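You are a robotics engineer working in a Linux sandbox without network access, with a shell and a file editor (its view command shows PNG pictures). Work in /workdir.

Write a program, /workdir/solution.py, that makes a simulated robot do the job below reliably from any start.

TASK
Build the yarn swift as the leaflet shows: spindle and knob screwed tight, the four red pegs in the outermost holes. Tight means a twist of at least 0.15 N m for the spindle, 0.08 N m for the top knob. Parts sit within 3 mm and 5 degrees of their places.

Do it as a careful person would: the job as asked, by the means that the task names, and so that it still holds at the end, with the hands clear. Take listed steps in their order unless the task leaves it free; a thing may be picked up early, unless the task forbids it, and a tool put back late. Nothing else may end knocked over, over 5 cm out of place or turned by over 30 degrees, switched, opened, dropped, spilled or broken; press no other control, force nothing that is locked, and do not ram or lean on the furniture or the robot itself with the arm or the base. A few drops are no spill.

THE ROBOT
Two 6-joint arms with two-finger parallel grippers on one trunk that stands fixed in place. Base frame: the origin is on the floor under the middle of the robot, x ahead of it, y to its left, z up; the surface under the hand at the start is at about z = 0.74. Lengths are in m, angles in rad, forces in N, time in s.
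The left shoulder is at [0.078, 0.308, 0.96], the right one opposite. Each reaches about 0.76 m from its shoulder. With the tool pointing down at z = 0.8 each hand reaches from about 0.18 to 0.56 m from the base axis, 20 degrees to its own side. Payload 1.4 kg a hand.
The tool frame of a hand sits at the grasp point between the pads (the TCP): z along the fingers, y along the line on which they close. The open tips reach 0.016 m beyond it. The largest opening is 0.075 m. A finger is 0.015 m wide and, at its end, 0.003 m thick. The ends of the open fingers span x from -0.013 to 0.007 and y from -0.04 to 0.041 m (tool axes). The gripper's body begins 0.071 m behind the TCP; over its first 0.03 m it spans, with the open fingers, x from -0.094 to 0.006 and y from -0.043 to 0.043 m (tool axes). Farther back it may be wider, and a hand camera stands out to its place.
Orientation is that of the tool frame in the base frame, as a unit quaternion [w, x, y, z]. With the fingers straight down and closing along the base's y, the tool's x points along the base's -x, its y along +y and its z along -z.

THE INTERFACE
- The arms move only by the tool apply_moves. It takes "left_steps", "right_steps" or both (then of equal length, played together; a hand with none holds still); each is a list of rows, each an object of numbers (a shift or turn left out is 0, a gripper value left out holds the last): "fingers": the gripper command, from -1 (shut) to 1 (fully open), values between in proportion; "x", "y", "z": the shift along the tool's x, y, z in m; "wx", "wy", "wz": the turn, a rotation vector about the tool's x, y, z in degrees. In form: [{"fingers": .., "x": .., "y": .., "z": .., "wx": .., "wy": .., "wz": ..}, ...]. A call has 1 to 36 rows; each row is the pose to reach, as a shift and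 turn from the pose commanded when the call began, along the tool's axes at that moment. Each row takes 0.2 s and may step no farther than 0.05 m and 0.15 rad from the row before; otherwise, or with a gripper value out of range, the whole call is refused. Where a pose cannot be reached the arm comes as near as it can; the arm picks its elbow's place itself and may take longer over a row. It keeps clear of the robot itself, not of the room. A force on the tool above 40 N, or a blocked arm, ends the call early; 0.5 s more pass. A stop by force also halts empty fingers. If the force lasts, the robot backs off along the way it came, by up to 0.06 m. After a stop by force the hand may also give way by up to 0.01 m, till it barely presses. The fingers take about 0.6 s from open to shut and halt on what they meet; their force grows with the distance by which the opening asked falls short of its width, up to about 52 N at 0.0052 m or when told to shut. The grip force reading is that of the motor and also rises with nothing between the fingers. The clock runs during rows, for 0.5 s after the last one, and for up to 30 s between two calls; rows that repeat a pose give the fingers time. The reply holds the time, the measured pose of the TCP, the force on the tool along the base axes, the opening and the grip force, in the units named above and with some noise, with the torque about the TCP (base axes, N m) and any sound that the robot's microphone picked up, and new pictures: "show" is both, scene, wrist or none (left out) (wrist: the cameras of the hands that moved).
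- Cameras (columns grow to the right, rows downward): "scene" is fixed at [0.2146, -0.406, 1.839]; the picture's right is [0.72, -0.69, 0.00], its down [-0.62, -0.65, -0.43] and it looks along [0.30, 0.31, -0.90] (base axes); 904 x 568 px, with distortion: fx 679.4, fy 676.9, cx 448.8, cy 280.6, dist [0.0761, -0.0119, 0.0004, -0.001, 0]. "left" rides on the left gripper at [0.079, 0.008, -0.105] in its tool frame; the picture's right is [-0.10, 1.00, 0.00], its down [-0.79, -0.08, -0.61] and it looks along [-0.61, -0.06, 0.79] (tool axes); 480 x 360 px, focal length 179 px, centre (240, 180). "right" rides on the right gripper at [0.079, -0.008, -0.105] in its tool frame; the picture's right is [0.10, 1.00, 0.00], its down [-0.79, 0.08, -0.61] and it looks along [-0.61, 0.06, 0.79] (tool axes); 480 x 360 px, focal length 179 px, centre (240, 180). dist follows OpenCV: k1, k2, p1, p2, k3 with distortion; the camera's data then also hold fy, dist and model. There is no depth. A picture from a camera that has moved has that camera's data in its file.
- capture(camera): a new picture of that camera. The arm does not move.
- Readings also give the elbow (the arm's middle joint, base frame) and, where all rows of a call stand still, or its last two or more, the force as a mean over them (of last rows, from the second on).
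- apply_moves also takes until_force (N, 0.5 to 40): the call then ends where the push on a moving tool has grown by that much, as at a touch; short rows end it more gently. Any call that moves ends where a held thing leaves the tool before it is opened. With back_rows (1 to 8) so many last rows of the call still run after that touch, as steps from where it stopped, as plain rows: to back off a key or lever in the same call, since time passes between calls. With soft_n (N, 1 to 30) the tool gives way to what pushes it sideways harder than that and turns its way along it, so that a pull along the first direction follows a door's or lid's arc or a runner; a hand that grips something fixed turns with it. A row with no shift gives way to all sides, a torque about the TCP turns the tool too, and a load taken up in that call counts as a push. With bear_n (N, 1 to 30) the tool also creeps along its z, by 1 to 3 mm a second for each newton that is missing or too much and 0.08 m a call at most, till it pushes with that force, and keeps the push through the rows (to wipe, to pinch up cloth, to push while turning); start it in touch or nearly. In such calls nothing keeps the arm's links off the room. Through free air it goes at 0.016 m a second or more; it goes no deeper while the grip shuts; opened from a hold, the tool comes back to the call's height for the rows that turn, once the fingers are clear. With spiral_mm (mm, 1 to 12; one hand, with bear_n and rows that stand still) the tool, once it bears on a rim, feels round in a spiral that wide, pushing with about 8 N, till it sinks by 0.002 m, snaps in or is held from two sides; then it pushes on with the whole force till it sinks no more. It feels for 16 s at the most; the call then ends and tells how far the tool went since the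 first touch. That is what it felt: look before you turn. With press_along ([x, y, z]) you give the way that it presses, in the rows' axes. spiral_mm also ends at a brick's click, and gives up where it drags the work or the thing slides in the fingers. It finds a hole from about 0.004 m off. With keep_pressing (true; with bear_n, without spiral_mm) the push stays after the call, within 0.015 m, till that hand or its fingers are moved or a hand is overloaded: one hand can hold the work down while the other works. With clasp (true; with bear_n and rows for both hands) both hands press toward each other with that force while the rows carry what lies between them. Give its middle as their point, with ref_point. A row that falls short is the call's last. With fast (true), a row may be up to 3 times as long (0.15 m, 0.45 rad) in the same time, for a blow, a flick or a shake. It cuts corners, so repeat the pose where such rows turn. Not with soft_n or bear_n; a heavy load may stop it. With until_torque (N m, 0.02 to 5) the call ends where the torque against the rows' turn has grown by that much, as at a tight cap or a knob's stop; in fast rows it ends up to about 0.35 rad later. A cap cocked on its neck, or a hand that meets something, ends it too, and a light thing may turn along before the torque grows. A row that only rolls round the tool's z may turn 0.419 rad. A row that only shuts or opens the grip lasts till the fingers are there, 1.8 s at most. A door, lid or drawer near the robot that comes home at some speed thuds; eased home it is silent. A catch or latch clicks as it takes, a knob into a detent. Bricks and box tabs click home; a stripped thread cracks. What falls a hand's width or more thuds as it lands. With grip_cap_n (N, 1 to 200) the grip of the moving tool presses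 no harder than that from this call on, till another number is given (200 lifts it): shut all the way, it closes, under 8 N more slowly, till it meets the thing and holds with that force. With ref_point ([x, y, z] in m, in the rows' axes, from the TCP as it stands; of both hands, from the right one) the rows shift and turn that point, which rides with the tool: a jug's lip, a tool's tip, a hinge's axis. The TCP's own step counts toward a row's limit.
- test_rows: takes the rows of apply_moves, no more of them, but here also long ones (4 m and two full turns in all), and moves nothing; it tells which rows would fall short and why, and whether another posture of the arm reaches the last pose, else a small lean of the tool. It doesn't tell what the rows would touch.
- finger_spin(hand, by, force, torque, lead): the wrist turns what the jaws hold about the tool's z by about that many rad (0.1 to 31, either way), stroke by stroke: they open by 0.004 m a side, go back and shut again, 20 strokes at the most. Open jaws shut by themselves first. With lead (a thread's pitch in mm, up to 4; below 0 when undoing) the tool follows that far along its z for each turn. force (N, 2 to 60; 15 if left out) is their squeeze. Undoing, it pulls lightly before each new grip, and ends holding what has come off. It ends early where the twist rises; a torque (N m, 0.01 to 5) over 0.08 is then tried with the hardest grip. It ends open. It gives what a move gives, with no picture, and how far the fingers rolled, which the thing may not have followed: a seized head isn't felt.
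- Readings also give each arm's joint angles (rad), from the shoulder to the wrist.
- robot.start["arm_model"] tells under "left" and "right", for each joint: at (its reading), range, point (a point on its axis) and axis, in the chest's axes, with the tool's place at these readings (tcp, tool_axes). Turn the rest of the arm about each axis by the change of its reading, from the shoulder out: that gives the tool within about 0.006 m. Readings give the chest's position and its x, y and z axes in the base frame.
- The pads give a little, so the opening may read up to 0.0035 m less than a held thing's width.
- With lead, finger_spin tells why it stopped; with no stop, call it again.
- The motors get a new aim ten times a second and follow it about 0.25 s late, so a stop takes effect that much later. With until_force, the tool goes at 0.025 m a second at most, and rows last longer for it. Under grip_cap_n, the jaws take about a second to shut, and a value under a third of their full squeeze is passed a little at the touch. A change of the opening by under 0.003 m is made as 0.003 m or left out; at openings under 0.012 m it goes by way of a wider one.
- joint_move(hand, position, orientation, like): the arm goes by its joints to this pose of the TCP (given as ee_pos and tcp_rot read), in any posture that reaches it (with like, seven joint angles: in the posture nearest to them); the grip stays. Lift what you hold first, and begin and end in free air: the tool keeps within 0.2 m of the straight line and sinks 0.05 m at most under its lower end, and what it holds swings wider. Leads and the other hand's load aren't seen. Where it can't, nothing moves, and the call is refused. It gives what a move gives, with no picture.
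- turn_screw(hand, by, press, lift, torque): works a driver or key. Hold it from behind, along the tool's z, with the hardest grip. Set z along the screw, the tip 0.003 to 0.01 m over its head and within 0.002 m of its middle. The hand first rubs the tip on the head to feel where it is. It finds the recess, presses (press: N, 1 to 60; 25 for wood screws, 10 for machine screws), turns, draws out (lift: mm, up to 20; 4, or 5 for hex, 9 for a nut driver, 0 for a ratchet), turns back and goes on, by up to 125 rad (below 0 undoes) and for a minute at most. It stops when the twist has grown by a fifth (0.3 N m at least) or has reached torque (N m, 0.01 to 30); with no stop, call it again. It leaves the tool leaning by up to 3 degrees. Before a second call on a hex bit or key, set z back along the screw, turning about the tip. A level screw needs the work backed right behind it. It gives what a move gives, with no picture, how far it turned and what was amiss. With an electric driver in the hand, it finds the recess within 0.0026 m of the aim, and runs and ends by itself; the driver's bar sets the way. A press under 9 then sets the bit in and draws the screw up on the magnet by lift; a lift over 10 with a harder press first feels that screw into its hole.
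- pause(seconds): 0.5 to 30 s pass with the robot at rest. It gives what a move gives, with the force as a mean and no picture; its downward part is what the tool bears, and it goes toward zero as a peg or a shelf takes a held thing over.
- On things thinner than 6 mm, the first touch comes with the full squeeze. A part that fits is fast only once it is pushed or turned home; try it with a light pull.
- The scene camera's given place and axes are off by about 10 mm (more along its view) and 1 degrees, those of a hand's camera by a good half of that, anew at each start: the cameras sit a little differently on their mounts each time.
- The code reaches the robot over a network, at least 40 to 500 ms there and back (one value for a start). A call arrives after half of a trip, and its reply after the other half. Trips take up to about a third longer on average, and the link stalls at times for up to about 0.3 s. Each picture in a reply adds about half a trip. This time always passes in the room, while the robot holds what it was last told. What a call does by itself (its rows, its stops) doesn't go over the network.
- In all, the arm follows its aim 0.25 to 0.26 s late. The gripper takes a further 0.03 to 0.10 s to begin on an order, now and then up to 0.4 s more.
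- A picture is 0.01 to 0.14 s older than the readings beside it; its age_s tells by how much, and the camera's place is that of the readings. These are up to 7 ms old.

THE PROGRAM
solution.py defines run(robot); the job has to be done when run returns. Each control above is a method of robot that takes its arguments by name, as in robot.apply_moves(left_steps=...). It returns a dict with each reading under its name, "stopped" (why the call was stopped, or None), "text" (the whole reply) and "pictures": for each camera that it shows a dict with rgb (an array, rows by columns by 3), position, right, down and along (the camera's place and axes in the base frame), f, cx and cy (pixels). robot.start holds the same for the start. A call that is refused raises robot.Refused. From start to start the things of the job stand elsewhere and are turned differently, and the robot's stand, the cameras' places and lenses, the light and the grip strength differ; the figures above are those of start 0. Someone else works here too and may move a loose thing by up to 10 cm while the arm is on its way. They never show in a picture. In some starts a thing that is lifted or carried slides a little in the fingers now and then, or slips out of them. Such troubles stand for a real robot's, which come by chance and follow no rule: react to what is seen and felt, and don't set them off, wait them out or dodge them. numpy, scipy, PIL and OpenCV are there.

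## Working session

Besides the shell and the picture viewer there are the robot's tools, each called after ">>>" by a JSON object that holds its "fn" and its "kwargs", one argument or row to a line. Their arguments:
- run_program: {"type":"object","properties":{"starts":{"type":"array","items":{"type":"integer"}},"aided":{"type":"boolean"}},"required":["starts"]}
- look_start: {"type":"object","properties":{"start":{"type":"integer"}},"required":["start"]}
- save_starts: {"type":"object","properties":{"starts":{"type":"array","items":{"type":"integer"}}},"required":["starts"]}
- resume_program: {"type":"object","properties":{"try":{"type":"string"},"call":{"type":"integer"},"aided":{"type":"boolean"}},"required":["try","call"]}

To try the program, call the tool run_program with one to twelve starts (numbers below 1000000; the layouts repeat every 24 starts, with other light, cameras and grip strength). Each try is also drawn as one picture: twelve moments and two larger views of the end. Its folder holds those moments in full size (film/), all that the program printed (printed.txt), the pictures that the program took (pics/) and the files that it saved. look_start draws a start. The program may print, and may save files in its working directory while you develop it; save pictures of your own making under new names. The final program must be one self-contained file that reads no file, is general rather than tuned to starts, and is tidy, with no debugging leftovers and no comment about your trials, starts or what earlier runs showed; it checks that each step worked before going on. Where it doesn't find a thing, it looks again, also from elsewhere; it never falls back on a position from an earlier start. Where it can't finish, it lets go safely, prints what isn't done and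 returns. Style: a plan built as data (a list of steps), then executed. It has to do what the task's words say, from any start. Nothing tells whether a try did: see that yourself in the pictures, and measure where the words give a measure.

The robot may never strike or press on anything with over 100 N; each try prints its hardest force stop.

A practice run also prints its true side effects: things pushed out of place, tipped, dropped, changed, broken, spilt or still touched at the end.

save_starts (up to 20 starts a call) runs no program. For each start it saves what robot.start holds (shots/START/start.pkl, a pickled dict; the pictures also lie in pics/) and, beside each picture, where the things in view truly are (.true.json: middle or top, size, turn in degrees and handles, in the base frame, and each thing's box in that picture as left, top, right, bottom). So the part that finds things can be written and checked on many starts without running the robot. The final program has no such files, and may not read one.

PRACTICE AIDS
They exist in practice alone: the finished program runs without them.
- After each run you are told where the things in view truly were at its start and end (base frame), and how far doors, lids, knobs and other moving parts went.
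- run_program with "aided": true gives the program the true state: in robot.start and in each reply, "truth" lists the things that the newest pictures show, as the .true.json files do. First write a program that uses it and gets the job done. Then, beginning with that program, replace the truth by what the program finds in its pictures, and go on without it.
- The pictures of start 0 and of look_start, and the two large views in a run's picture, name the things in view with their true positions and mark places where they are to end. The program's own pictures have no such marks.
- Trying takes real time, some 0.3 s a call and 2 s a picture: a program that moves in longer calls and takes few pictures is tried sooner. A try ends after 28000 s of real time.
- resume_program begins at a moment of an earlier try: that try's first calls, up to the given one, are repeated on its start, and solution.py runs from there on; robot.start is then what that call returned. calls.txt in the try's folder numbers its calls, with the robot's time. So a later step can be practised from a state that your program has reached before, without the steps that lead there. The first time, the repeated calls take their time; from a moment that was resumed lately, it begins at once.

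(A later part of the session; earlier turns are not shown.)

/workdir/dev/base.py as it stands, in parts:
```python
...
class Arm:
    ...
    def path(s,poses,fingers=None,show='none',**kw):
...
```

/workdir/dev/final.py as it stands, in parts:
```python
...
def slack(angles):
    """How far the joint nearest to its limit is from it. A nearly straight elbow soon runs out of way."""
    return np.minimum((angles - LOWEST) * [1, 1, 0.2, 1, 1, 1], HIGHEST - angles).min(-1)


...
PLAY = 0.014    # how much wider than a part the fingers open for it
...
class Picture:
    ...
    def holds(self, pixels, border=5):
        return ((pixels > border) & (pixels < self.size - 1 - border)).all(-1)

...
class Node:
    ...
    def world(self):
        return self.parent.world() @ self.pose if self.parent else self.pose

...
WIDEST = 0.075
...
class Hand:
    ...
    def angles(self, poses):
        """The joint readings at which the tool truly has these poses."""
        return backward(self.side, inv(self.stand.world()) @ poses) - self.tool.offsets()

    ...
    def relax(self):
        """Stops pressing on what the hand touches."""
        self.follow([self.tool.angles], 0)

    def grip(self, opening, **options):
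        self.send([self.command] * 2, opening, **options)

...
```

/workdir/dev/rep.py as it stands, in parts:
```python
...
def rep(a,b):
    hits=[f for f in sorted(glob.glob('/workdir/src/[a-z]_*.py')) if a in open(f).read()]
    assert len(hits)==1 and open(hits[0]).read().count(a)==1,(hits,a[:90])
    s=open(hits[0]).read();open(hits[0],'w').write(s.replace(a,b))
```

```bash
cd /workdir; cat src/g_skills.py
```

```text
# ---------------------------------------------------------------------------------------------
# Handling
# ---------------------------------------------------------------------------------------------

# Ways for a part on its way down, from the height that it has got to.
DESCENT = np.outer([-2, -5, -8, -10], UP) * MM
PECK = np.outer([2, 3.5, 3.5, 2, 0, -2, -4, -6], UP) * MM
RUB = np.array([rz(4 * phase) @ (4 * np.sin(phase), 0, -3) for phase in np.linspace(0, np.pi, 21)]) * MM
EMPTY = 4 * MM      # fingers that shut farther than this hold nothing


def pinch(part):
    """The middle of the grip on a held part, in the part's frame, with its y along the fingers' closing line."""
    across = part.pose[1, :3]
    heading = np.arctan2(-across[0], across[1])
    if part.kind.round:
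        return flat(z=part.kind.grip.waist * MM, yaw=heading)
    return flat(inv(part.pose)[0, 3], 0, part.kind.grip.waist * MM, heading - wrap(heading, np.pi))


def squared(part):
    """The pose in the tool that a part takes when the fingers close on it."""
    middle = part.pose @ pinch(part)
    turn = cv2.Rodrigues(np.cross(middle[:3, 1], (0, 1, 0)))[0]
    return frame(middle[:3, 3] * [1, 0, 1], turn @ middle[:3, :3]) @ inv(pinch(part))


def wavering(part, along, down, swing):
    """The covariance of a held part that may shift by so many mm and swing by so many degrees between the fingers."""
    axes = adjoint(pinch(part))
    return axes @ doubt(along, 0, down, 0, swing, 0) @ axes.T


def slides(part):
    """The poses in the tool that a held part may come to by sliding down and swinging between the fingers."""
    down, grip = -part.parent.world()[2, :3] * [1, 0, 1], pinch(part)
    return [frame(down * way * MM) @ squared(part) @ grip @ frame(rotation=ry(swing * DEG)) @ inv(grip)
            for way, swing in product((0, 8, 16, 24), [0] if part.kind.round else [0, -12, 12])]


class Handling(Bench):
    """Takes parts, carries them and sets them down."""

    def expect(self, *nodes):
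        """Checks that the last picture shows these parts about where they are thought to be."""
        for node in nodes:
            if node.kind and self.seen(node).missing(node.kind):
                raise Lost(node)

    def sight(self, hand, part, *others):
        """Looks at a part and at what it goes with; whatever of them is not in the fingers has to show."""
        self.look(hand, *others, part)
        self.expect(*[node for node in (part, *others) if node is not hand.held])

    def review(self, hand, *others):
        """Looks at a part that has been carried: it may have slid or swung in the fingers on the way."""
        part = hand.held
        part.stray = wavering(part, 1.2, 5, 8)
        self.look(hand, *others, part)
        if min(self.seen(part).share, self.seen(part).marks.share) < 0.6:
            self.reconsider(hand, part, slides(part), part.stray)
        self.expect(part, *others)

    def reconsider(self, hand, part, poses, cov):
        """Moves the estimate of a part to one of some other poses, if that suits the last picture much better."""
        world, picture = self.world, self.picture
        _, now = world.try_at(picture, hand.camera, part, part.parent, part.pose, cov / 100)
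        pose, best = world.best_of(picture, hand.camera, part, part.parent, poses, cov)
        apart = abs(apply(pose, part.shape.corners) - apply(part.pose, part.shape.corners)).max() > 5 * MM
        better = best.convincing(part.kind) and best.merit > now.merit + 20 + 0.7 * now.marks.count
        if better and (apart or now.missing(part.kind)):
            TRACE("RECONSIDERED", part.name, twist(inv(part.pose) @ pose), now.merit, best.merit)
            steady, part.steady, part.pose = part.steady, False, pose
            world.cov = world.widened(world.cov, part, cov / 4)
            self.sighting = world.observe(picture, hand.camera, [part])
            part.steady = steady

    def reach(self, hand, part, hold, grip):
        """Brings the open fingers round a part from above, to the pose hold in its frame."""
        top = part.shape.cloud[:, 2].max() - grip.tips * MM
        self.travel(hand, raised(part.world() @ hold, top + 0.05), grip.opening)
        self.sight(hand, part)
        if part.name in ARMS and part.parent is self.world.board:
            self.reconsider(hand, part, look_alikes(part.pose), doubt(5, 2, 0.5, 0.2, 0.2, 1))
        hand.glide(within_reach(hand, raised(part.world() @ hold, top + 0.008)), 0.06, show="wrist")
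        self.sight(hand, part)
        hand.glide(part.world() @ hold, np.clip(2 * top, 0.015, 0.06), show="wrist")
        self.sight(hand, part)

    def shut(self, hand, part, hold, grip):
        """Corrects the pose of the fingers round a part and closes them on it."""
        for _ in range(3):
            miss = (hand.pose - part.world() @ hold)[:3, 3]
            if np.hypot(*miss[:2]) < 2 * MM and abs(miss[2]) < np.clip(grip.tips, 1.2, 2.2) * MM:
                break
            hand.land(part.world() @ hold)
        hand.grip(0)
        if not grip.fits(hand.opening):
            raise Trouble(f"the fingers did not close on the {part.name}")

    def take(self, hand, part, pose):
        """Grips a part, which centres it between the fingers, and lifts it a little."""
        world, grip = self.world, part.kind.grip
        aloft = part.parent is world.board and part.pose[2, 3] > 7 * MM
        hold = inv(part.world()) @ raised(pose, grip.aloft * MM * aloft)
        self.reach(hand, part, hold, grip)
        self.shut(hand, part, hold, grip)
        if part.parent is world.board:
            self.homes[part], hand.source = part.pose, hand.pose
        world.reparent(part, hand.tool)
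        part.pose = squared(part)
        hand.held, axes, roll = part, adjoint(pinch(part)), 1 if part.kind.round else 0.3
        world.cov = world.widened(world.cov, part, axes @ doubt(0.4, 0.7, 0.7, roll, 1, 1) @ axes.T)
        hand.glide(raised(hand.pose, 0.025), 0.06, show="wrist")
        self.review(hand)
        part.steady = part.kind.round

    def witness(self, hand, joint):
        """Measures the held part anew with both cameras, as one alone hardly tells how far away it is."""
        part, other = joint.part, self.other(hand)
        pose, stray = side_vantage(other, hand, part.world()[:3, 3]), part.stray
        if pose is not None:
            if np.linalg.norm((pose - other.pose)[:3, 3]) > 0.05:
                with suppress(Trouble):
                    other.follow(way_to(other, pose), opening=WIDEST, show="wrist")
            self.world.cov, part.steady = self.world.widened(self.world.cov, part, stray / 4), False
            self.look(other, joint.base, part)
            part.stray = None
        self.sight(hand, part, joint.base)
        part.stray, part.steady = stray, part.kind.round
        TRACE("witness", joint.misfit())

    def poise(self, hand, joint, height):
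        """Brings the held part to rest at some height over its seat."""
        for _ in range(4):
            hand.glide(joint.over(height), 0.06, show="wrist")
            self.sight(hand, joint.part, joint.base)
            if np.linalg.norm(joint.aside()) < 2 * MM and np.linalg.norm(joint.misfit()[3:]) < DEG:
                break

    def gauge(self, hand, joint):
        """Rests the held part off-centre on the tip of its thread; returns the height that it has there.

        If that is not as expected, the part hangs lower or higher in the fingers than the pictures have told.
        """
        part = joint.part
        beside, height = 6.5 * MM * hand.pose[:3, 1] * [1, 1, 0], np.inf
        hand.glide(joint.over(joint.hover + 6 * MM, beside), 0.06)
        while height - joint.misfit()[2] > 2 * MM:
            height = joint.misfit()[2]
            if height < -joint.tip:
                raise Lost(part)
            hand.follow(hand.angles(np.array([joint.over(height + z, beside) for z in DESCENT[:, 2]])), 0)
            TRACE("G%.1f" % (joint.misfit()[2] * 1e3))
        part.stray = wavering(part, 2, 0, 3)
        if abs(joint.misfit()[2] - joint.tip) > 2.5 * MM:
            part.pose = part.pose @ flat(z=joint.tip - joint.misfit()[2])
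            TRACE("REGAUGED")
        self.sight(hand, part, joint.base)
        height = joint.misfit()[2]
        TRACE("gauged", joint.misfit())
        hand.glide(raised(hand.pose, 6 * MM), 0.06)
        return height

    def sink(self, hand, joint):
        """Lowers the held part onto its seat. Wherever it catches, it is set down anew and rubbed about."""
        drift, stalls = np.zeros(3), 0
        joint.part.stray = wavering(joint.part, 1.2, 5, 3 if joint.part.kind.round else 8)
        near = self.gauge(hand, joint) - 2.7 * MM if joint.tip else joint.near
        ahead = unit(np.cross(hand.pose[:3, 1], UP)) * bool(joint.tip)

        def gap():
            """How far the part has yet to go down to count as on, or else how far the fingertips can."""
            tips = apply(hand.pose, hand.cloud(hand.opening))[:, 2].min()
            floor = apply(joint.goal(), joint.part.shape.cloud)[:, 2].min()
            return min(joint.misfit()[2] - near, tips - floor - 2.5 * MM)

        self.poise(hand, joint, joint.hover)
        for _ in range(100):
            if stalls > 30 or joint.tip and gap() < -5.5 * MM:
                break
            if gap() < 3.5 * MM * (stalls > 1 and not joint.tip):
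                return
            height = joint.misfit()[2]
            probe = rz(2.4 * stalls)[0] * 0.4 * MM * np.sqrt(np.clip(stalls - 2, 0, 14))
            probe += 1.5 * (probe @ ahead) * ahead
            way = DESCENT if not stalls else RUB if stalls % 3 == 0 else PECK
            poses = [joint.over(max(height + z, -6 * MM), (x, y, 0) + probe - drift) for x, y, z in way]
            hand.follow(hand.angles(np.array(poses)), 0)
            TRACE("D" if way is DESCENT else "R" if way is RUB else "P")
            stalls = 0 if abs(joint.misfit()[2] - height) > 2.5 * MM else stalls + 1
            if stalls % 12 == 7:
                self.witness(hand, joint)
            elif stalls % 3 == 1 or gap() < 0:
                self.sight(hand, joint.part, joint.base)
            if stalls:
                drift = np.clip(drift + max(1 / (stalls + 1), 0.2) * (joint.aside() - probe), -3 * MM, 3 * MM)
            TRACE("%.1f(%.1f,%.1f)" % (gap() * 1e3, *joint.aside()[:2] * 1e3))
        raise Trouble(f"the {joint.part.name} does not go home")

    def plunge(self, hand, joint):
        """Lines the held peg up with its hole and pushes it in.

        The arm dips under the peg either way, but the peg gets deep under its seat only if it is in the hole.
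        """
        for attempt in range(18):
            if attempt % 3 == 0:
                joint.part.stray = wavering(joint.part, 1.2, 5, 8)
                self.witness(hand, joint)
                joint.part.stray = None
                self.poise(hand, joint, joint.hover + 3 * MM)
            for _ in range(6):
                hand.land(joint.over(joint.hover))
                TRACE("(%.1f,%.1f,%.1f)" % tuple(joint.misfit()[:3] * 1e3))
                if np.linalg.norm(joint.aside()) < 0.6 * MM:
                    break
            height, depth = joint.misfit()[2], -4 * MM
            for _ in range(4):
                hand.follow(hand.angles(np.array([joint.over(z) for z in np.arange(depth, height, 2.5 * MM)[::-1]])), 0)
                height, before = joint.misfit()[2], height
                TRACE("plunge %.1f %.1fN" % (height * 1e3, hand.wrench[2]))
                if height < -6.5 * MM:
                    hand.glide(joint.over(0), 0.03)
                    return
                if before - height < 2 * MM:
                    break
                depth = max(height - 8 * MM, depth - 4.5 * MM)
            hand.glide(joint.over(joint.hover + 5 * MM), 0.06, show="wrist")
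            self.world.loosen(self.parts["lower arm"], spread(0.3, 0.3, 0, 0.1, 0.1, 1))
            self.sight(hand, joint.part, joint.base)
        raise Trouble(f"the {joint.part.name} does not go home")

    def release(self, hand, base):
        """Takes the strain off the held part, leaves it on base and backs off to where the fingers are over it."""
        part = hand.held
        hand.relax()
        self.world.reparent(part, base)
        hand.held = None
        self.withdraw(hand, part, part.kind.grip)

    def withdraw(self, hand, part, grip):
        hand.grip(grip.opening)
        top = part.shape.cloud[:, 2].max() - grip.tips * MM
        hand.glide(within_reach(hand, raised(hand.pose, top + 0.015)), 0.06, show="wrist")

    def seated(self, hand, joint):
        """Checks that a part is on its seat; if so, it is taken to be there from now on."""
        part, base, world = joint.part, joint.base, self.world
        goal, tilt = inv(base.world()) @ joint.goal(), 4 if part.kind.material == BRASS else 1
        world.reset(part, base, raised(goal, joint.near / 2), spread(0.6, 0.6, 2.5, tilt, tilt, 2))
        part.stray = doubt(2, 2, 4, 1, 1, 3)
        self.sight(hand, part, base)
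        miss = joint.misfit()
        TRACE("left", miss, self.seen(part).count, round(self.seen(part).share, 2))
        if np.hypot(*miss[:2]) > 2.5 * MM or miss[2] > joint.near + 0.7 * MM:
            return False
        if part.kind.material == STEEL and self.seen(part).share < 0.45:
            return False
        height = miss[2] if joint.near > 5 * MM else 0
        sigmas = spread(0.3, 0.3, 0.1 + 0.1 * abs(height) / MM, 0.1, 0.1, 1)
        world.reset(part, base, goal @ flat(z=height, yaw=miss[5]), sigmas)
        part.stray = doubt(0, 0, 0, 0, 0, 8) if part.name == "lower arm" else None
        part.play = None if part.kind.round else spread(0.05, 0.05, 0, 0.02, 0.02, 0.4)
        return True

    def place(self, hand, put, joint):
        """Carries the held part to its seat, where the tool has the pose put, and leaves it there."""
        part, base = joint.part, joint.base
        self.travel(hand, within_reach(hand, raised(put, joint.hover + 0.012 + SAG)))
        self.review(hand, base)
        (self.plunge if part.name in PEGS and base.kind else self.sink)(hand, joint)
        self.release(hand, base)
        if base is self.world.board:
            self.rest(part, joint.seat, 2, 1)
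        elif not self.seated(hand, joint):
            raise Trouble(f"the {part.name} does not sit right")

    def bring(self, joint):
        """Takes a part to its seat, by way of a free place on the board if it needs another grip."""
        part = joint.part
        brought = part.parent is joint.base and joint.misfit()[2] < joint.near + 3 * MM
        if brought and self.seated(self.regard(part), joint):
            return
        for _ in range(4):
            carry, stop = route(self.hands, part, joint.base.world() @ joint.seat, joint.hover)
            TRACE("carry", carry.hand.side, round(carry.strain, 2), stop is not None and stop[:2, 3] * 1e3)
            if carry.hand.held is not part:
                self.take(carry.hand, part, carry.take)
            if stop is None:
                self.place(carry.hand, carry.put, joint)
                return
            self.place(carry.hand, carry.put, Joint(part, self.world.board, stop, 0.008))
        raise Trouble(f"no hand can bring the {part.name} to its place")

    def restore(self, part):
        """Brings a part back to its seat if it has been found off it; tells whether it had to."""
        joint = self.joints[part]
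        if joint.part.parent is joint.base:
            return False
        self.bring(joint)
        return True

    def set_down(self, hand):
        """Puts the held part back where it was taken, by feel if it cannot be done by sight."""
        part, board = hand.held, self.world.board
        try:
            self.place(hand, hand.source, Joint(part, board, self.homes[part], 0.02))
        except Trouble:
            if hand.held:
                self.travel(hand, within_reach(hand, raised(hand.source, 0.04)))
                hand.glide(hand.source, 0.03, bias=0)
                self.release(hand, board)
        self.lose(part)

    def clear(self, hand):
        """Lifts a hand off the work, with what it still holds."""
        if hand.held and hand.opening < EMPTY:
            self.lose(hand.held)
            hand.held = None
        if not hand.held:
            hand.grip(min(hand.opening + PLAY, WIDEST))
        if hand.pose[2, 3] < 0.17:
            hand.glide(within_reach(hand, raised(hand.pose, 0.06)), 0.06)

    def recover(self, trouble, afresh):
        """Gets the hands clear after some trouble, and finds again what has been lost.

        A held part is kept, unless it is to be taken afresh, is not seen or is in the way of a search.
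        """
        lost = trouble.part if isinstance(trouble, Lost) else None
        if lost and lost not in [hand.held for hand in self.hands]:
            self.lose(lost)
        for hand in self.hands:
            self.clear(hand)
        for hand in self.hands:
            if hand.held and self.missing():
                self.search(hand)
            if hand.held and (afresh or hand.held is lost or self.missing()):
                self.set_down(hand)
        if self.missing():
            self.find(self.missing()[0].world()[:2, 3])
```

```bash
cd /workdir; python3 - <<'E'
import sys; sys.path.insert(0,'dev')
from rep import rep
rep('''            axis, at = node.world(), 0
            while at < len(holds) - 1 and stops < 2:
''','''            axis, at = node.world(), 0
            stroke = holds[:len(holds) - np.argmax(slack(hand.angles(axis @ holds[::-1])) > 0.025)]
            while at < len(stroke) - 1 and stops < 2:
''')
rep("steps = holds[at + 1:at + 1 + max(free, 1)]","steps = stroke[at + 1:at + 1 + max(free, 1)]")
rep('''        if not hand.held:
            hand.grip(min(hand.opening + PLAY, WIDEST))
''','''        if not hand.held:
            with suppress(Trouble):
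                hand.relax()
            hand.grip(min(hand.opening + PLAY, WIDEST))
''')
E
./build.sh; python3 dev/lint.py; diff solution.py dev/final.py; grep -n "mishaps" src/*.py; sed -n '/^def backward/,/^def slack/p' src/a_geometry.py; grep -n "def leave" -A25 src/*.py | cut -d- -f3-
```

```text
2200 lines
1938a1939,1940
>             with suppress(Trouble):
>                 hand.relax()
2040c2042,2043
<             while at < len(holds) - 1 and stops < 2:
---
>             stroke = holds[:len(holds) - np.argmax(slack(hand.angles(axis @ holds[::-1])) > 0.025)]
>             while at < len(stroke) - 1 and stops < 2:
2042c2045
<                 steps = holds[at + 1:at + 1 + max(free, 1)]
---
>                 steps = stroke[at + 1:at + 1 + max(free, 1)]
src/h_steps.py:15:        self.mishaps = Trouble, robot.Refused, np.linalg.LinAlgError
src/h_steps.py:182:            with suppress(*self.mishaps):
src/h_steps.py:187:            with suppress(*self.mishaps):
src/h_steps.py:231:        except shop.mishaps as error:
def backward(side, poses):
    """The joint angles for one tool pose or an array of them; a straight elbow where out of reach."""
    axes = poses[..., :3, :3] @ DOWN
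    x, y, z = np.moveaxis(poses[..., :3, 3] - axes @ WRIST_TO_TOOL - shoulder(side), -1, 0)
    heading = np.arctan2(y, x)
    c, s = np.cos(heading)[..., None], np.sin(heading)[..., None]
    ahead, across = c * axes[..., 0, :] + s * axes[..., 1, :], c * axes[..., 1, :] - s * axes[..., 0, :]
    pitch = np.arctan2(ahead[..., 2], axes[..., 2, 2])
    out = np.hypot(x, y) - LINKS[1, 0] - LINKS[4, 2] * np.sin(pitch)
    up = z - LINKS[4, 2] * np.cos(pitch)
    bend = np.arccos(np.clip((out ** 2 + up ** 2 - UPPER_ARM ** 2 - FOREARM ** 2) / (2 * UPPER_ARM * FOREARM), -1, 1))
    lift = np.arctan2(out, up) - np.arctan2(FOREARM * np.sin(bend), UPPER_ARM + FOREARM * np.cos(bend))
    elbow = bend + ELBOW_BEND
    return np.stack([heading, lift, elbow, pitch + np.pi - lift - elbow,
                     -np.arcsin(across[..., 2]), np.arctan2(across[..., 0], across[..., 1])], -1)


def slack(angles):
src/h_steps.py:179:    def leave(self):
        """Sets down what a hand still holds, and takes both hands clear."""
        for hand in self.hands:
            with suppress(*self.mishaps):
                self.clear(hand)
                if hand.held:
                    self.set_down(hand)
        for hand in self.hands:
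            with suppress(*self.mishaps):
                self.park(hand)


def step(text, action, **arguments):
    return text, action, arguments


PLAN = [
    step("find the parts", Workshop.survey),
    step("lay the cross foot into the studded foot", Workshop.fit,
         part="cross foot", base="studded foot", seat=flat(yaw=np.pi / 2), hover=0.025),
    step("set the spindle on the stud", Workshop.fit,
         part="spindle", base="studded foot", seat=flat(z=0.02), hover=0.015, near=10.5 * MM, tip=11 * MM),
    step("screw the spindle tight", Workshop.screw, part="spindle", grip=Grip(20, 4, 11), torque=0.23, press=20),
    step("put the collar on", Workshop.fit, part="collar", base="studded foot", seat=flat(z=0.02), hover=0.084),
    step("put the bearing ring on", Workshop.fit, part="ring", base="studded foot", seat=flat(z=0.06), hover=0.044),
    step("put the lower arm on", Workshop.mount, part="lower arm", base="studded foot", height=0.068, hover=0.036),
```

```bash
cd /workdir; cp dev/final.py solution.py; cp solution.py tmp/solution_078.py; python3 -c "import solution; print(len(solution.PLAN))"; rm -rf __pycache__
```

```text
23
```

>>> {"fn": "run_program", "kwargs": {
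  "starts": [524,525,526,527,528,529,530,531,532,533,534,535]
}}

```text
start 524: the program ran to its end; ended at 1127 s after 491 calls; force stops 0; side effects: none; picture: runs/078_start524/film.png
truly, at the start (base frame, m): studded foot middle [0.491, -0.036, 0.763], turned -91.0 degrees; cross foot middle [0.473, -0.37, 0.758], turned -1.0 degrees; wooden collar middle [0.577, -0.219, 0.768], turned -84.0 degrees; bearing ring middle [0.477, -0.464, 0.744], turned 49.0 degrees; lower arm middle [0.285, -0.03, 0.757], turned -91.0 degrees; upper arm middle [0.345, -0.032, 0.757], turned -91.0 degrees; brass washer middle [0.305, -0.301, 0.758], turned -91.0 degrees; skein peg middle [0.575, 0.287, 0.796], turned -91.0 degrees; skein peg middle [0.505, 0.289, 0.796], turned -91.0 degrees; skein peg middle [0.573, 0.232, 0.796], turned -91.0 degrees; skein peg middle [0.503, 0.234, 0.796], turned -91.0 degrees; spindle middle [0.571, 0.152, 0.788], turned -91.0 degrees; top knob middle [0.45, -0.29, 0.757], turned -91.0 degrees; tea towel middle [0.402, 0.451, 0.76], its own corners [[0.445, 0.438, 0.741], [0.481, 0.558, 0.742], [0.404, 0.538, 0.742], [0.287, 0.394, 0.741]], 24% lying open; work board middle [0.436, -0.034, 0.752], turned -91.0 degrees; orange t-shirt middle [0.696, 0.458, 0.773], its own corners (two of the hem, then the upper outer ends) [[0.739, 0.443, 0.741], [0.685, 0.438, 0.741], [0.597, 0.439, 0.741], [0.741, 0.51, 0.741]], the middle of its top edge [0.666, 0.46, 0.797], 19% lying open
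truly, at the end (base frame, m): studded foot middle [0.391, 0.086, 0.764], turned -96.0 degrees; cross foot middle [0.391, 0.086, 0.758], turned -5.0 degrees; wooden collar middle [0.391, 0.086, 0.788], turned -57.0 degrees; lower arm middle [0.392, 0.086, 0.825], turned -94.0 degrees; upper arm middle [0.392, 0.086, 0.825], turned 174.0 degrees; brass washer middle [0.392, 0.086, 0.836], turned -54.0 degrees; skein peg middle [0.404, 0.276, 0.868], turned -94.0 degrees; skein peg middle [0.203, 0.105, 0.868], turned -144.0 degrees; skein peg middle [0.581, 0.068, 0.868], turned -105.0 degrees; skein peg middle [0.379, -0.103, 0.868], turned -133.0 degrees; top knob middle [0.391, 0.086, 0.848], turned -46.0 degrees; tea towel middle [0.402, 0.451, 0.76], its own corners [[0.445, 0.438, 0.741], [0.481, 0.558, 0.742], [0.404, 0.538, 0.742], [0.287, 0.394, 0.741]], 24% lying open
see that peg 2 stands upright: the peg 2 is not where it was
The yarn swift is built.

start 525: the program ran to its end; ended at 1206 s after 524 calls; force stops 0; side effects: none; picture: runs/078_start525/film.png
truly, at the start (base frame, m): studded foot middle [0.537, 0.166, 0.763], turned -92.0 degrees; cross foot middle [0.517, -0.169, 0.758], turned -2.0 degrees; wooden collar middle [0.621, 0.019, 0.768], turned -23.0 degrees; bearing ring middle [0.419, -0.268, 0.744], turned 15.0 degrees; lower arm middle [0.33, 0.172, 0.757], turned -92.0 degrees; upper arm middle [0.39, 0.17, 0.757], turned -92.0 degrees; brass washer middle [0.349, -0.098, 0.758], turned -92.0 degrees; skein peg middle [0.622, 0.488, 0.796], turned -92.0 degrees; skein peg middle [0.552, 0.491, 0.796], turned -92.0 degrees; skein peg middle [0.62, 0.434, 0.796], turned -92.0 degrees; skein peg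 middle [0.55, 0.436, 0.796], turned -92.0 degrees; spindle middle [0.618, 0.354, 0.788], turned -92.0 degrees; top knob middle [0.494, -0.088, 0.757], turned -92.0 degrees; tea towel middle [0.452, 0.651, 0.76], its own corners [[0.495, 0.638, 0.741], [0.531, 0.758, 0.742], [0.454, 0.738, 0.742], [0.337, 0.594, 0.741]], 24% lying open; work board middle [0.482, 0.168, 0.752], turned -92.0 degrees
truly, at the end (base frame, m): studded foot middle [0.429, 0.123, 0.764], turned -96.0 degrees; cross foot middle [0.429, 0.123, 0.758], turned 175.0 degrees; wooden collar middle [0.429, 0.122, 0.788], turned -7.0 degrees; lower arm middle [0.429, 0.124, 0.825], turned 85.0 degrees; upper arm middle [0.429, 0.124, 0.825], turned -7.0 degrees; brass washer middle [0.429, 0.123, 0.836], turned -63.0 degrees; skein peg middle [0.446, 0.313, 0.868], turned -106.0 degrees; skein peg middle [0.24, 0.148, 0.868], turned -158.0 degrees; skein peg middle [0.617, 0.099, 0.868], turned -137.0 degrees; skein peg middle [0.41, -0.066, 0.868], turned -156.0 degrees; top knob middle [0.429, 0.123, 0.848], turned -130.0 degrees; tea towel middle [0.452, 0.651, 0.76], its own corners [[0.495, 0.638, 0.741], [0.531, 0.758, 0.742], [0.454, 0.738, 0.742], [0.337, 0.594, 0.741]], 24% lying open; work board middle [0.482, 0.168, 0.752], turned -92.0 degrees
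put the bearing ring on: the ring is not where it was
The yarn swift is built.

start 526: the program ran to its end; ended at 1188 s after 476 calls; force stops 0; side effects: none; picture: runs/078_start526/film.png
truly, at the start (base frame, m): studded foot middle [0.487, 0.058, 0.763], turned -91.0 degrees; cross foot middle [0.471, -0.277, 0.758], turned -1.0 degrees; wooden collar middle [0.576, -0.129, 0.768], turned -58.0 degrees; bearing ring middle [0.535, -0.366, 0.744], turned -29.0 degrees; lower arm middle [0.28, 0.062, 0.757], turned -91.0 degrees; upper arm middle [0.34, 0.061, 0.757], turned -91.0 degrees; brass washer middle [0.302, -0.209, 0.758], turned -91.0 degrees; skein peg middle [0.568, 0.382, 0.796], turned -91.0 degrees; skein peg middle [0.498, 0.383, 0.796], turned -91.0 degrees; skein peg middle [0.567, 0.327, 0.796], turned -91.0 degrees; skein peg middle [0.497, 0.328, 0.796], turned -91.0 degrees; spindle middle [0.565, 0.247, 0.788], turned -91.0 degrees; top knob middle [0.447, -0.196, 0.757], turned -91.0 degrees; tea towel middle [0.402, 0.551, 0.76], its own corners [[0.445, 0.538, 0.741], [0.481, 0.658, 0.742], [0.404, 0.638, 0.742], [0.287, 0.494, 0.741]], 24% lying open; work board middle [0.432, 0.059, 0.752], turned -91.0 degrees; swift leaflet middle [0.745, -0.29, 0.873], turned -90.0 degrees
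truly, at the end (base frame, m): studded foot middle [0.414, 0.123, 0.764], turned -96.0 degrees; cross foot middle [0.414, 0.123, 0.758], turned -6.0 degrees; wooden collar middle [0.414, 0.123, 0.788], turned -35.0 degrees; lower arm middle [0.413, 0.124, 0.825], turned 86.0 degrees; upper arm middle [0.413, 0.124, 0.825], turned -5.0 degrees; brass washer middle [0.414, 0.124, 0.836], turned -103.0 degrees; skein peg middle [0.426, 0.313, 0.868], turned -105.0 degrees; skein peg middle [0.224, 0.141, 0.868], turned -145.0 degrees; skein peg middle [0.603, 0.107, 0.868], turned -105.0 degrees; skein peg middle [0.4, -0.066, 0.868], turned -134.0 degrees; top knob middle [0.414, 0.123, 0.848], turned -67.0 degrees; tea towel middle [0.402, 0.551, 0.76], its own corners [[0.445, 0.538, 0.741], [0.481, 0.658, 0.742], [0.404, 0.638, 0.742], [0.287, 0.494, 0.741]], 24% lying open
The yarn swift is built.

start 527: the program ran to its end; ended at 1126 s after 473 calls; force stops 0; side effects: none; picture: runs/078_start527/film.png
truly, at the start (base frame, m): studded foot middle [0.485, 0.05, 0.763], turned -90.0 degrees; cross foot middle [0.451, -0.286, 0.758], turned 3.0 degrees; wooden collar middle [0.585, -0.207, 0.768], turned -170.0 degrees; bearing ring middle [0.502, -0.365, 0.744], turned -145.0 degrees; lower arm middle [0.278, 0.05, 0.757], turned -90.0 degrees; upper arm middle [0.338, 0.05, 0.757], turned -90.0 degrees; brass washer middle [0.305, -0.22, 0.758], turned -90.0 degrees; skein peg middle [0.56, 0.375, 0.796], turned -90.0 degrees; skein peg middle [0.49, 0.375, 0.796], turned -90.0 degrees; skein peg middle [0.56, 0.32, 0.796], turned -90.0 degrees; skein peg middle [0.49, 0.32, 0.796], turned -90.0 degrees; spindle middle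 [0.56, 0.24, 0.788], turned -90.0 degrees; top knob middle [0.45, -0.205, 0.757], turned -90.0 degrees; tea towel middle [0.402, 0.551, 0.76], its own corners [[0.445, 0.538, 0.741], [0.481, 0.658, 0.742], [0.404, 0.638, 0.742], [0.287, 0.494, 0.741]], 24% lying open; work board middle [0.43, 0.05, 0.752], turned -90.0 degrees; swift leaflet middle [0.74, -0.241, 0.873], turned -87.0 degrees
truly, at the end (base frame, m): studded foot middle [0.415, 0.124, 0.764], turned -90.0 degrees; cross foot middle [0.415, 0.123, 0.758], turned 0.0 degrees; wooden collar middle [0.415, 0.124, 0.788], turned -140.0 degrees; lower arm middle [0.415, 0.124, 0.825], turned -89.0 degrees; upper arm middle [0.414, 0.124, 0.825], turned 1.0 degrees; brass washer middle [0.414, 0.123, 0.836], turned -78.0 degrees; skein peg middle [0.411, 0.314, 0.868], turned -101.0 degrees; skein peg middle [0.225, 0.12, 0.868], turned -149.0 degrees; skein peg middle [0.604, 0.127, 0.868], turned -109.0 degrees; skein peg middle [0.418, -0.066, 0.868], turned -139.0 degrees; top knob middle [0.415, 0.124, 0.848], turned -70.0 degrees; tea towel middle [0.402, 0.551, 0.76], its own corners [[0.445, 0.538, 0.741], [0.481, 0.658, 0.742], [0.404, 0.638, 0.742], [0.287, 0.494, 0.741]], 24% lying open
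The yarn swift is built.

start 528: the program ran to its end; ended at 1246 s after 518 calls; force stops 0; side effects: none; picture: runs/078_start528/film.png
truly, at the start (base frame, m): studded foot middle [0.495, -0.001, 0.763], turned -89.0 degrees; cross foot middle [0.493, -0.336, 0.758], turned 1.0 degrees; wooden collar middle [0.575, -0.199, 0.768], turned -89.0 degrees; bearing ring middle [0.549, -0.259, 0.752], turned 30.0 degrees; lower arm middle [0.288, -0.006, 0.757], turned -89.0 degrees; upper arm middle [0.348, -0.005, 0.757], turned -89.0 degrees; brass washer middle [0.322, -0.276, 0.758], turned -89.0 degrees; skein peg middle [0.562, 0.326, 0.796], turned -89.0 degrees; skein peg middle [0.492, 0.324, 0.796], turned -89.0 degrees; skein peg middle [0.563, 0.271, 0.796], turned -89.0 degrees; skein peg middle [0.493, 0.269, 0.796], turned -89.0 degrees; spindle middle [0.565, 0.191, 0.788], turned -89.0 degrees; top knob middle [0.466, -0.257, 0.757], turned -89.0 degrees; tea towel middle [0.402, 0.501, 0.76], its own corners [[0.445, 0.488, 0.741], [0.481, 0.608, 0.742], [0.404, 0.588, 0.742], [0.287, 0.444, 0.741]], 24% lying open; work board middle [0.44, -0.003, 0.752], turned -89.0 degrees
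truly, at the end (base frame, m): studded foot middle [0.403, 0.118, 0.764], turned -91.0 degrees; cross foot middle [0.403, 0.118, 0.758], turned 0.0 degrees; wooden collar middle [0.403, 0.118, 0.788], turned -72.0 degrees; lower arm middle [0.403, 0.118, 0.825], turned -90.0 degrees; upper arm middle [0.403, 0.118, 0.825], turned 0.0 degrees; brass washer middle [0.403, 0.118, 0.836], turned -49.0 degrees; skein peg middle [0.403, 0.308, 0.868], turned -90.0 degrees; skein peg middle [0.593, 0.118, 0.868], turned -108.0 degrees; skein peg middle [0.403, -0.072, 0.868], turned -139.0 degrees; top knob middle [0.403, 0.118, 0.848], turned -55.0 degrees; tea towel middle [0.402, 0.501, 0.76], its own corners [[0.445, 0.488, 0.741], [0.481, 0.608, 0.742], [0.404, 0.588, 0.742], [0.287, 0.444, 0.741]], 24% lying open
put the washer on: the washer is not where it was
The yarn swift is built.

start 529: the program ran to its end; ended at 1270 s after 515 calls; force stops 0; side effects: none; picture: runs/078_start529/film.png
truly, at the start (base frame, m): studded foot middle [0.485, 0.0, 0.763], turned -90.0 degrees; cross foot middle [0.512, -0.352, 0.758], turned -178.0 degrees; wooden collar middle [0.556, -0.158, 0.768], turned -5.0 degrees; bearing ring middle [0.365, -0.437, 0.744], turned -1.0 degrees; lower arm middle [0.278, 0.0, 0.757], turned -90.0 degrees; upper arm middle [0.338, 0.0, 0.757], turned -90.0 degrees; brass washer middle [0.305, -0.27, 0.758], turned -90.0 degrees; skein peg middle [0.56, 0.325, 0.796], turned -90.0 degrees; skein peg middle [0.49, 0.325, 0.796], turned -90.0 degrees; skein peg middle [0.56, 0.27, 0.796], turned -90.0 degrees; skein peg middle [0.49, 0.27, 0.796], turned -90.0 degrees; spindle middle [0.56, 0.19, 0.788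], turned -90.0 degrees; top knob middle [0.45, -0.255, 0.757], turned -90.0 degrees; tea towel middle [0.402, 0.501, 0.76], its own corners [[0.445, 0.488, 0.741], [0.481, 0.608, 0.742], [0.404, 0.588, 0.742], [0.287, 0.444, 0.741]], 24% lying open; work board middle [0.43, 0.0, 0.752], turned -90.0 degrees; swift leaflet middle [0.745, -0.34, 0.873], turned -90.0 degrees
truly, at the end (base frame, m): studded foot middle [0.422, 0.116, 0.764], turned -94.0 degrees; cross foot middle [0.422, 0.117, 0.758], turned 177.0 degrees; wooden collar middle [0.422, 0.117, 0.788], turned 11.0 degrees; lower arm middle [0.422, 0.117, 0.825], turned -94.0 degrees; upper arm middle [0.422, 0.117, 0.825], turned 176.0 degrees; brass washer middle [0.422, 0.117, 0.836], turned -65.0 degrees; skein peg middle [0.435, 0.306, 0.868], turned -93.0 degrees; skein peg middle [0.232, 0.131, 0.868], turned -145.0 degrees; skein peg middle [0.612, 0.102, 0.868], turned -73.0 degrees; skein peg middle [0.409, -0.073, 0.868], turned -133.0 degrees; top knob middle [0.422, 0.116, 0.848], turned -56.0 degrees; tea towel middle [0.402, 0.501, 0.76], its own corners [[0.445, 0.488, 0.741], [0.481, 0.608, 0.742], [0.404, 0.588, 0.742], [0.287, 0.444, 0.741]], 24% lying open
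put the washer on: the washer is not where it was
The yarn swift is built.

start 530: the program ran to its end; ended at 1277 s after 514 calls; force stops 0; side effects: none; picture: runs/078_start530/film.png
truly, at the start (base frame, m): studded foot middle [0.485, 0.05, 0.763], turned -90.0 degrees; cross foot middle [0.475, -0.285, 0.758], turned 0.0 degrees; wooden collar middle [0.588, -0.089, 0.768], turned 11.0 degrees; bearing ring middle [0.453, -0.37, 0.744], turned -128.0 degrees; lower arm middle [0.278, 0.05, 0.757], turned -90.0 degrees; upper arm middle [0.338, 0.05, 0.757], turned -90.0 degrees; brass washer middle [0.305, -0.22, 0.758], turned -90.0 degrees; skein peg middle [0.56, 0.375, 0.796], turned -90.0 degrees; skein peg middle [0.49, 0.375, 0.796], turned -90.0 degrees; skein peg middle [0.56, 0.32, 0.796], turned -90.0 degrees; skein peg middle [0.49, 0.32, 0.796], turned -90.0 degrees; spindle middle [0.56, 0.24, 0.788], turned -90.0 degrees; top knob middle [0.45, -0.205, 0.757], turned -90.0 degrees; tea towel middle [0.402, 0.551, 0.76], its own corners [[0.445, 0.538, 0.741], [0.481, 0.658, 0.742], [0.404, 0.638, 0.742], [0.287, 0.494, 0.741]], 24% lying open; work board middle [0.43, 0.05, 0.752], turned -90.0 degrees; swift leaflet middle [0.741, -0.279, 0.873], turned -89.0 degrees
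truly, at the end (base frame, m): studded foot middle [0.409, 0.118, 0.764], turned -96.0 degrees; cross foot middle [0.409, 0.118, 0.758], turned -5.0 degrees; wooden collar middle [0.409, 0.119, 0.788], turned 24.0 degrees; lower arm middle [0.409, 0.118, 0.825], turned -95.0 degrees; upper arm middle [0.409, 0.118, 0.825], turned -7.0 degrees; brass washer middle [0.409, 0.118, 0.836], turned -81.0 degrees; skein peg middle [0.425, 0.307, 0.868], turned -105.0 degrees; skein peg middle [0.22, 0.141, 0.868], turned -157.0 degrees; skein peg middle [0.597, 0.095, 0.868], turned -107.0 degrees; skein peg middle [0.392, -0.071, 0.868], turned -136.0 degrees; top knob middle [0.409, 0.118, 0.848], turned -58.0 degrees; tea towel middle [0.402, 0.551, 0.76], its own corners [[0.445, 0.538, 0.741], [0.481, 0.658, 0.742], [0.404, 0.638, 0.742], [0.287, 0.494, 0.741]], 24% lying open
The yarn swift is built.

start 531: the program ran to its end; ended at 1064 s after 455 calls; force stops 0; side effects: none; picture: runs/078_start531/film.png
truly, at the start (base frame, m): studded foot middle [0.435, 0.05, 0.763], turned -90.0 degrees; cross foot middle [0.425, -0.285, 0.758], turned 0.0 degrees; wooden collar middle [0.537, -0.084, 0.768], turned 22.0 degrees; bearing ring middle [0.526, -0.217, 0.752], turned -130.0 degrees; lower arm middle [0.228, 0.05, 0.757], turned -90.0 degrees; upper arm middle [0.288, 0.05, 0.757], turned -90.0 degrees; brass washer middle [0.255, -0.22, 0.758], turned -90.0 degrees; skein peg middle [0.51, 0.375, 0.796], turned -90.0 degrees; skein peg middle [0.44, 0.375, 0.796], turned -90.0 degrees; skein peg middle [0.51, 0.32, 0.796], turned -90.0 degrees; skein peg middle [0.44, 0.32, 0.796], turned -90.0 degrees; spindle middle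 [0.51, 0.24, 0.788], turned -90.0 degrees; top knob middle [0.4, -0.205, 0.757], turned -90.0 degrees; tea towel middle [0.352, 0.551, 0.76], its own corners [[0.395, 0.538, 0.741], [0.431, 0.658, 0.742], [0.354, 0.638, 0.742], [0.237, 0.494, 0.741]], 24% lying open; work board middle [0.38, 0.05, 0.752], turned -90.0 degrees
truly, at the end (base frame, m): studded foot middle [0.396, 0.117, 0.764], turned -90.0 degrees; cross foot middle [0.396, 0.117, 0.758], turned 0.0 degrees; wooden collar middle [0.396, 0.118, 0.788], turned 42.0 degrees; lower arm middle [0.396, 0.118, 0.825], turned -90.0 degrees; upper arm middle [0.396, 0.117, 0.825], turned 1.0 degrees; brass washer middle [0.396, 0.117, 0.836], turned -98.0 degrees; skein peg middle [0.395, 0.308, 0.868], turned -101.0 degrees; skein peg middle [0.205, 0.114, 0.868], turned -150.0 degrees; skein peg middle [0.585, 0.12, 0.868], turned -108.0 degrees; skein peg middle [0.397, -0.073, 0.868], turned -139.0 degrees; top knob middle [0.396, 0.117, 0.848], turned -52.0 degrees; tea towel middle [0.352, 0.551, 0.76], its own corners [[0.395, 0.538, 0.741], [0.431, 0.658, 0.742], [0.354, 0.638, 0.742], [0.237, 0.494, 0.741]], 24% lying open; orange t-shirt middle [0.646, 0.558, 0.773], its own corners (two of the hem, then the upper outer ends) [[0.689, 0.543, 0.741], [0.635, 0.538, 0.741], [0.547, 0.539, 0.741], [0.691, 0.61, 0.741]], the middle of its top edge [0.616, 0.56, 0.797], 19% lying open
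The yarn swift is built.

start 532: the program ran to its end; ended at 1083 s after 476 calls; force stops 0; side effects: none; picture: runs/078_start532/film.png
truly, at the start (base frame, m): studded foot middle [0.442, 0.061, 0.763], turned -89.0 degrees; cross foot middle [0.438, -0.274, 0.758], turned 1.0 degrees; wooden collar middle [0.532, -0.084, 0.768], turned 81.0 degrees; bearing ring middle [0.53, -0.359, 0.744], turned -66.0 degrees; lower arm middle [0.235, 0.057, 0.757], turned -89.0 degrees; upper arm middle [0.295, 0.058, 0.757], turned -89.0 degrees; brass washer middle [0.266, -0.212, 0.758], turned -89.0 degrees; skein peg middle [0.511, 0.387, 0.796], turned -89.0 degrees; skein peg middle [0.441, 0.386, 0.796], turned -89.0 degrees; skein peg middle [0.512, 0.332, 0.796], turned -89.0 degrees; skein peg middle [0.442, 0.331, 0.796], turned -89.0 degrees; spindle middle [0.513, 0.252, 0.788], turned -89.0 degrees; top knob middle [0.411, -0.195, 0.757], turned -89.0 degrees; tea towel middle [0.352, 0.551, 0.76], its own corners [[0.395, 0.538, 0.741], [0.431, 0.658, 0.742], [0.354, 0.638, 0.742], [0.237, 0.494, 0.741]], 24% lying open; work board middle [0.387, 0.06, 0.752], turned -89.0 degrees; orange t-shirt middle [0.646, 0.558, 0.773], its own corners (two of the hem, then the upper outer ends) [[0.689, 0.543, 0.741], [0.635, 0.538, 0.741], [0.547, 0.539, 0.741], [0.691, 0.61, 0.741]], the middle of its top edge [0.616, 0.56, 0.797], 19% lying open
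truly, at the end (base frame, m): studded foot middle [0.403, 0.122, 0.764], turned -89.0 degrees; cross foot middle [0.403, 0.123, 0.758], turned 1.0 degrees; wooden collar middle [0.403, 0.123, 0.788], turned 101.0 degrees; lower arm middle [0.403, 0.123, 0.825], turned -88.0 degrees; upper arm middle [0.402, 0.122, 0.825], turned 1.0 degrees; brass washer middle [0.403, 0.122, 0.836], turned -90.0 degrees; skein peg middle [0.397, 0.313, 0.868], turned -99.0 degrees; skein peg middle [0.213, 0.118, 0.868], turned -151.0 degrees; skein peg middle [0.592, 0.127, 0.868], turned -109.0 degrees; top knob middle [0.403, 0.122, 0.848], turned -50.0 degrees; tea towel middle [0.352, 0.551, 0.76], its own corners [[0.395, 0.538, 0.741], [0.431, 0.658, 0.742], [0.354, 0.638, 0.742], [0.237, 0.494, 0.741]], 24% lying open; orange t-shirt middle [0.646, 0.558, 0.773], its own corners (two of the hem, then the upper outer ends) [[0.689, 0.543, 0.741], [0.635, 0.538, 0.741], [0.547, 0.539, 0.741], [0.691, 0.61, 0.741]], the middle of its top edge [0.616, 0.56, 0.797], 19% lying open
The yarn swift is built.

start 533: the program ran to its end; ended at 1327 s after 572 calls; force stops 0; side effects: none; picture: runs/078_start533/film.png
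truly, at the start (base frame, m): studded foot middle [0.537, 0.06, 0.763], turned -91.0 degrees; cross foot middle [0.519, -0.275, 0.758], turned -1.0 degrees; wooden collar middle [0.473, -0.052, 0.768], turned -4.0 degrees; bearing ring middle [0.51, -0.366, 0.744], turned -124.0 degrees; lower arm middle [0.33, 0.065, 0.757], turned -91.0 degrees; upper arm middle [0.39, 0.064, 0.757], turned -91.0 degrees; brass washer middle [0.35, -0.206, 0.758], turned -91.0 degrees; skein peg middle [0.62, 0.383, 0.796], turned -91.0 degrees; skein peg middle [0.551, 0.385, 0.796], turned -91.0 degrees; skein peg middle [0.619, 0.328, 0.796], turned -91.0 degrees; skein peg middle [0.549, 0.33, 0.796], turned -91.0 degrees; spindle middle [0.617, 0.248, 0.788], turned -91.0 degrees; top knob middle [0.496, -0.194, 0.757], turned -91.0 degrees; tea towel middle [0.452, 0.551, 0.76], its own corners [[0.495, 0.538, 0.741], [0.531, 0.658, 0.742], [0.454, 0.638, 0.742], [0.337, 0.494, 0.741]], 24% lying open; work board middle [0.482, 0.061, 0.752], turned -91.0 degrees
truly, at the end (base frame, m): studded foot middle [0.434, 0.112, 0.764], turned -104.0 degrees; cross foot middle [0.434, 0.112, 0.758], turned -12.0 degrees; wooden collar middle [0.434, 0.112, 0.788], turned 4.0 degrees; lower arm middle [0.434, 0.113, 0.825], turned 77.0 degrees; upper arm middle [0.434, 0.113, 0.825], turned -15.0 degrees; brass washer middle [0.434, 0.113, 0.836], turned -89.0 degrees; skein peg middle [0.476, 0.298, 0.868], turned -114.0 degrees; skein peg middle [0.25, 0.161, 0.868], turned -154.0 degrees; skein peg middle [0.618, 0.065, 0.868], turned -125.0 degrees; skein peg middle [0.391, -0.072, 0.868], turned -154.0 degrees; top knob middle [0.434, 0.112, 0.848], turned -74.0 degrees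; tea towel middle [0.452, 0.551, 0.76], its own corners [[0.495, 0.538, 0.741], [0.531, 0.658, 0.742], [0.454, 0.638, 0.742], [0.337, 0.494, 0.741]], 24% lying open
put the lower arm on: the lower arm is not where it was
put the washer on: the washer does not sit right
The yarn swift is built.

start 534: the program ran to its end; ended at 1059 s after 457 calls; force stops 0; side effects: none; picture: runs/078_start534/film.png
truly, at the start (base frame, m): studded foot middle [0.494, 0.16, 0.763], turned -92.0 degrees; cross foot middle [0.407, -0.198, 0.758], turned -11.0 degrees; wooden collar middle [0.576, -0.023, 0.768], turned -33.0 degrees; bearing ring middle [0.549, -0.108, 0.752], turned -92.0 degrees; lower arm middle [0.287, 0.167, 0.757], turned -92.0 degrees; upper arm middle [0.347, 0.165, 0.757], turned -92.0 degrees; brass washer middle [0.304, -0.104, 0.758], turned -92.0 degrees; skein peg middle [0.58, 0.482, 0.796], turned -92.0 degrees; skein peg middle [0.51, 0.484, 0.796], turned -92.0 degrees; skein peg middle [0.578, 0.427, 0.796], turned -92.0 degrees; skein peg middle [0.508, 0.429, 0.796], turned -92.0 degrees; spindle middle [0.575, 0.347, 0.788], turned -92.0 degrees; top knob middle [0.45, -0.094, 0.757], turned -92.0 degrees; tea towel middle [0.402, 0.651, 0.76], its own corners [[0.445, 0.638, 0.741], [0.481, 0.758, 0.742], [0.404, 0.738, 0.742], [0.287, 0.594, 0.741]], 24% lying open; work board middle [0.439, 0.161, 0.752], turned -92.0 degrees
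truly, at the end (base frame, m): studded foot middle [0.402, 0.117, 0.764], turned -92.0 degrees; cross foot middle [0.403, 0.116, 0.758], turned -2.0 degrees; wooden collar middle [0.403, 0.117, 0.788], turned -23.0 degrees; lower arm middle [0.403, 0.117, 0.825], turned -91.0 degrees; upper arm middle [0.402, 0.117, 0.825], turned -1.0 degrees; brass washer middle [0.402, 0.117, 0.836], turned -67.0 degrees; skein peg middle [0.406, 0.307, 0.868], turned -110.0 degrees; skein peg middle [0.213, 0.12, 0.868], turned -160.0 degrees; skein peg middle [0.593, 0.113, 0.868], turned -131.0 degrees; skein peg middle [0.4, -0.074, 0.868], turned -161.0 degrees; top knob middle [0.402, 0.117, 0.848], turned -175.0 degrees; tea towel middle [0.402, 0.651, 0.76], its own corners [[0.445, 0.638, 0.741], [0.481, 0.758, 0.742], [0.404, 0.738, 0.742], [0.287, 0.594, 0.741]], 24% lying open; work board middle [0.439, 0.162, 0.752], turned -92.0 degrees
The yarn swift is built.

start 535: the program ran to its end; ended at 1346 s after 573 calls; force stops 0; side effects: none; picture: runs/078_start535/film.png
truly, at the start (base frame, m): studded foot middle [0.483, 0.013, 0.763], turned -90.0 degrees; cross foot middle [0.357, -0.342, 0.758], turned 0.0 degrees; wooden collar middle [0.563, -0.164, 0.768], turned -68.0 degrees; bearing ring middle [0.546, -0.253, 0.752], turned -90.0 degrees; lower arm middle [0.284, 0.076, 0.757], turned -87.0 degrees; upper arm middle [0.336, 0.014, 0.757], turned -90.0 degrees; brass washer middle [0.301, -0.256, 0.758], turned -90.0 degrees; skein peg middle [0.56, 0.337, 0.796], turned -90.0 degrees; skein peg middle [0.49, 0.338, 0.796], turned -90.0 degrees; skein peg middle [0.56, 0.282, 0.796], turned -90.0 degrees; skein peg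 middle [0.49, 0.283, 0.796], turned -90.0 degrees; spindle middle [0.559, 0.202, 0.788], turned -90.0 degrees; top knob middle [0.446, -0.242, 0.757], turned -90.0 degrees; tea towel middle [0.402, 0.501, 0.76], its own corners [[0.445, 0.488, 0.741], [0.481, 0.608, 0.742], [0.404, 0.588, 0.742], [0.287, 0.444, 0.741]], 24% lying open; work board middle [0.428, 0.013, 0.752], turned -90.0 degrees; swift leaflet middle [0.735, -0.313, 0.873], turned -90.0 degrees
truly, at the end (base frame, m): studded foot middle [0.404, 0.123, 0.764], turned -94.0 degrees; cross foot middle [0.404, 0.122, 0.758], turned -4.0 degrees; wooden collar middle [0.405, 0.123, 0.788], turned -53.0 degrees; lower arm middle [0.404, 0.123, 0.825], turned -94.0 degrees; upper arm middle [0.404, 0.123, 0.825], turned -6.0 degrees; brass washer middle [0.404, 0.123, 0.836], turned -79.0 degrees; skein peg middle [0.417, 0.312, 0.868], turned -94.0 degrees; skein peg middle [0.215, 0.141, 0.868], turned -145.0 degrees; skein peg middle [0.593, 0.104, 0.868], turned -115.0 degrees; skein peg middle [0.392, -0.067, 0.868], turned -143.0 degrees; top knob middle [0.404, 0.123, 0.848], turned -58.0 degrees; tea towel middle [0.402, 0.501, 0.76], its own corners [[0.445, 0.488, 0.741], [0.481, 0.608, 0.742], [0.404, 0.588, 0.742], [0.287, 0.444, 0.741]], 24% lying open
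put the washer on: the washer is not where it was
put the washer on: the washer is not where it was
The yarn swift is built.
```

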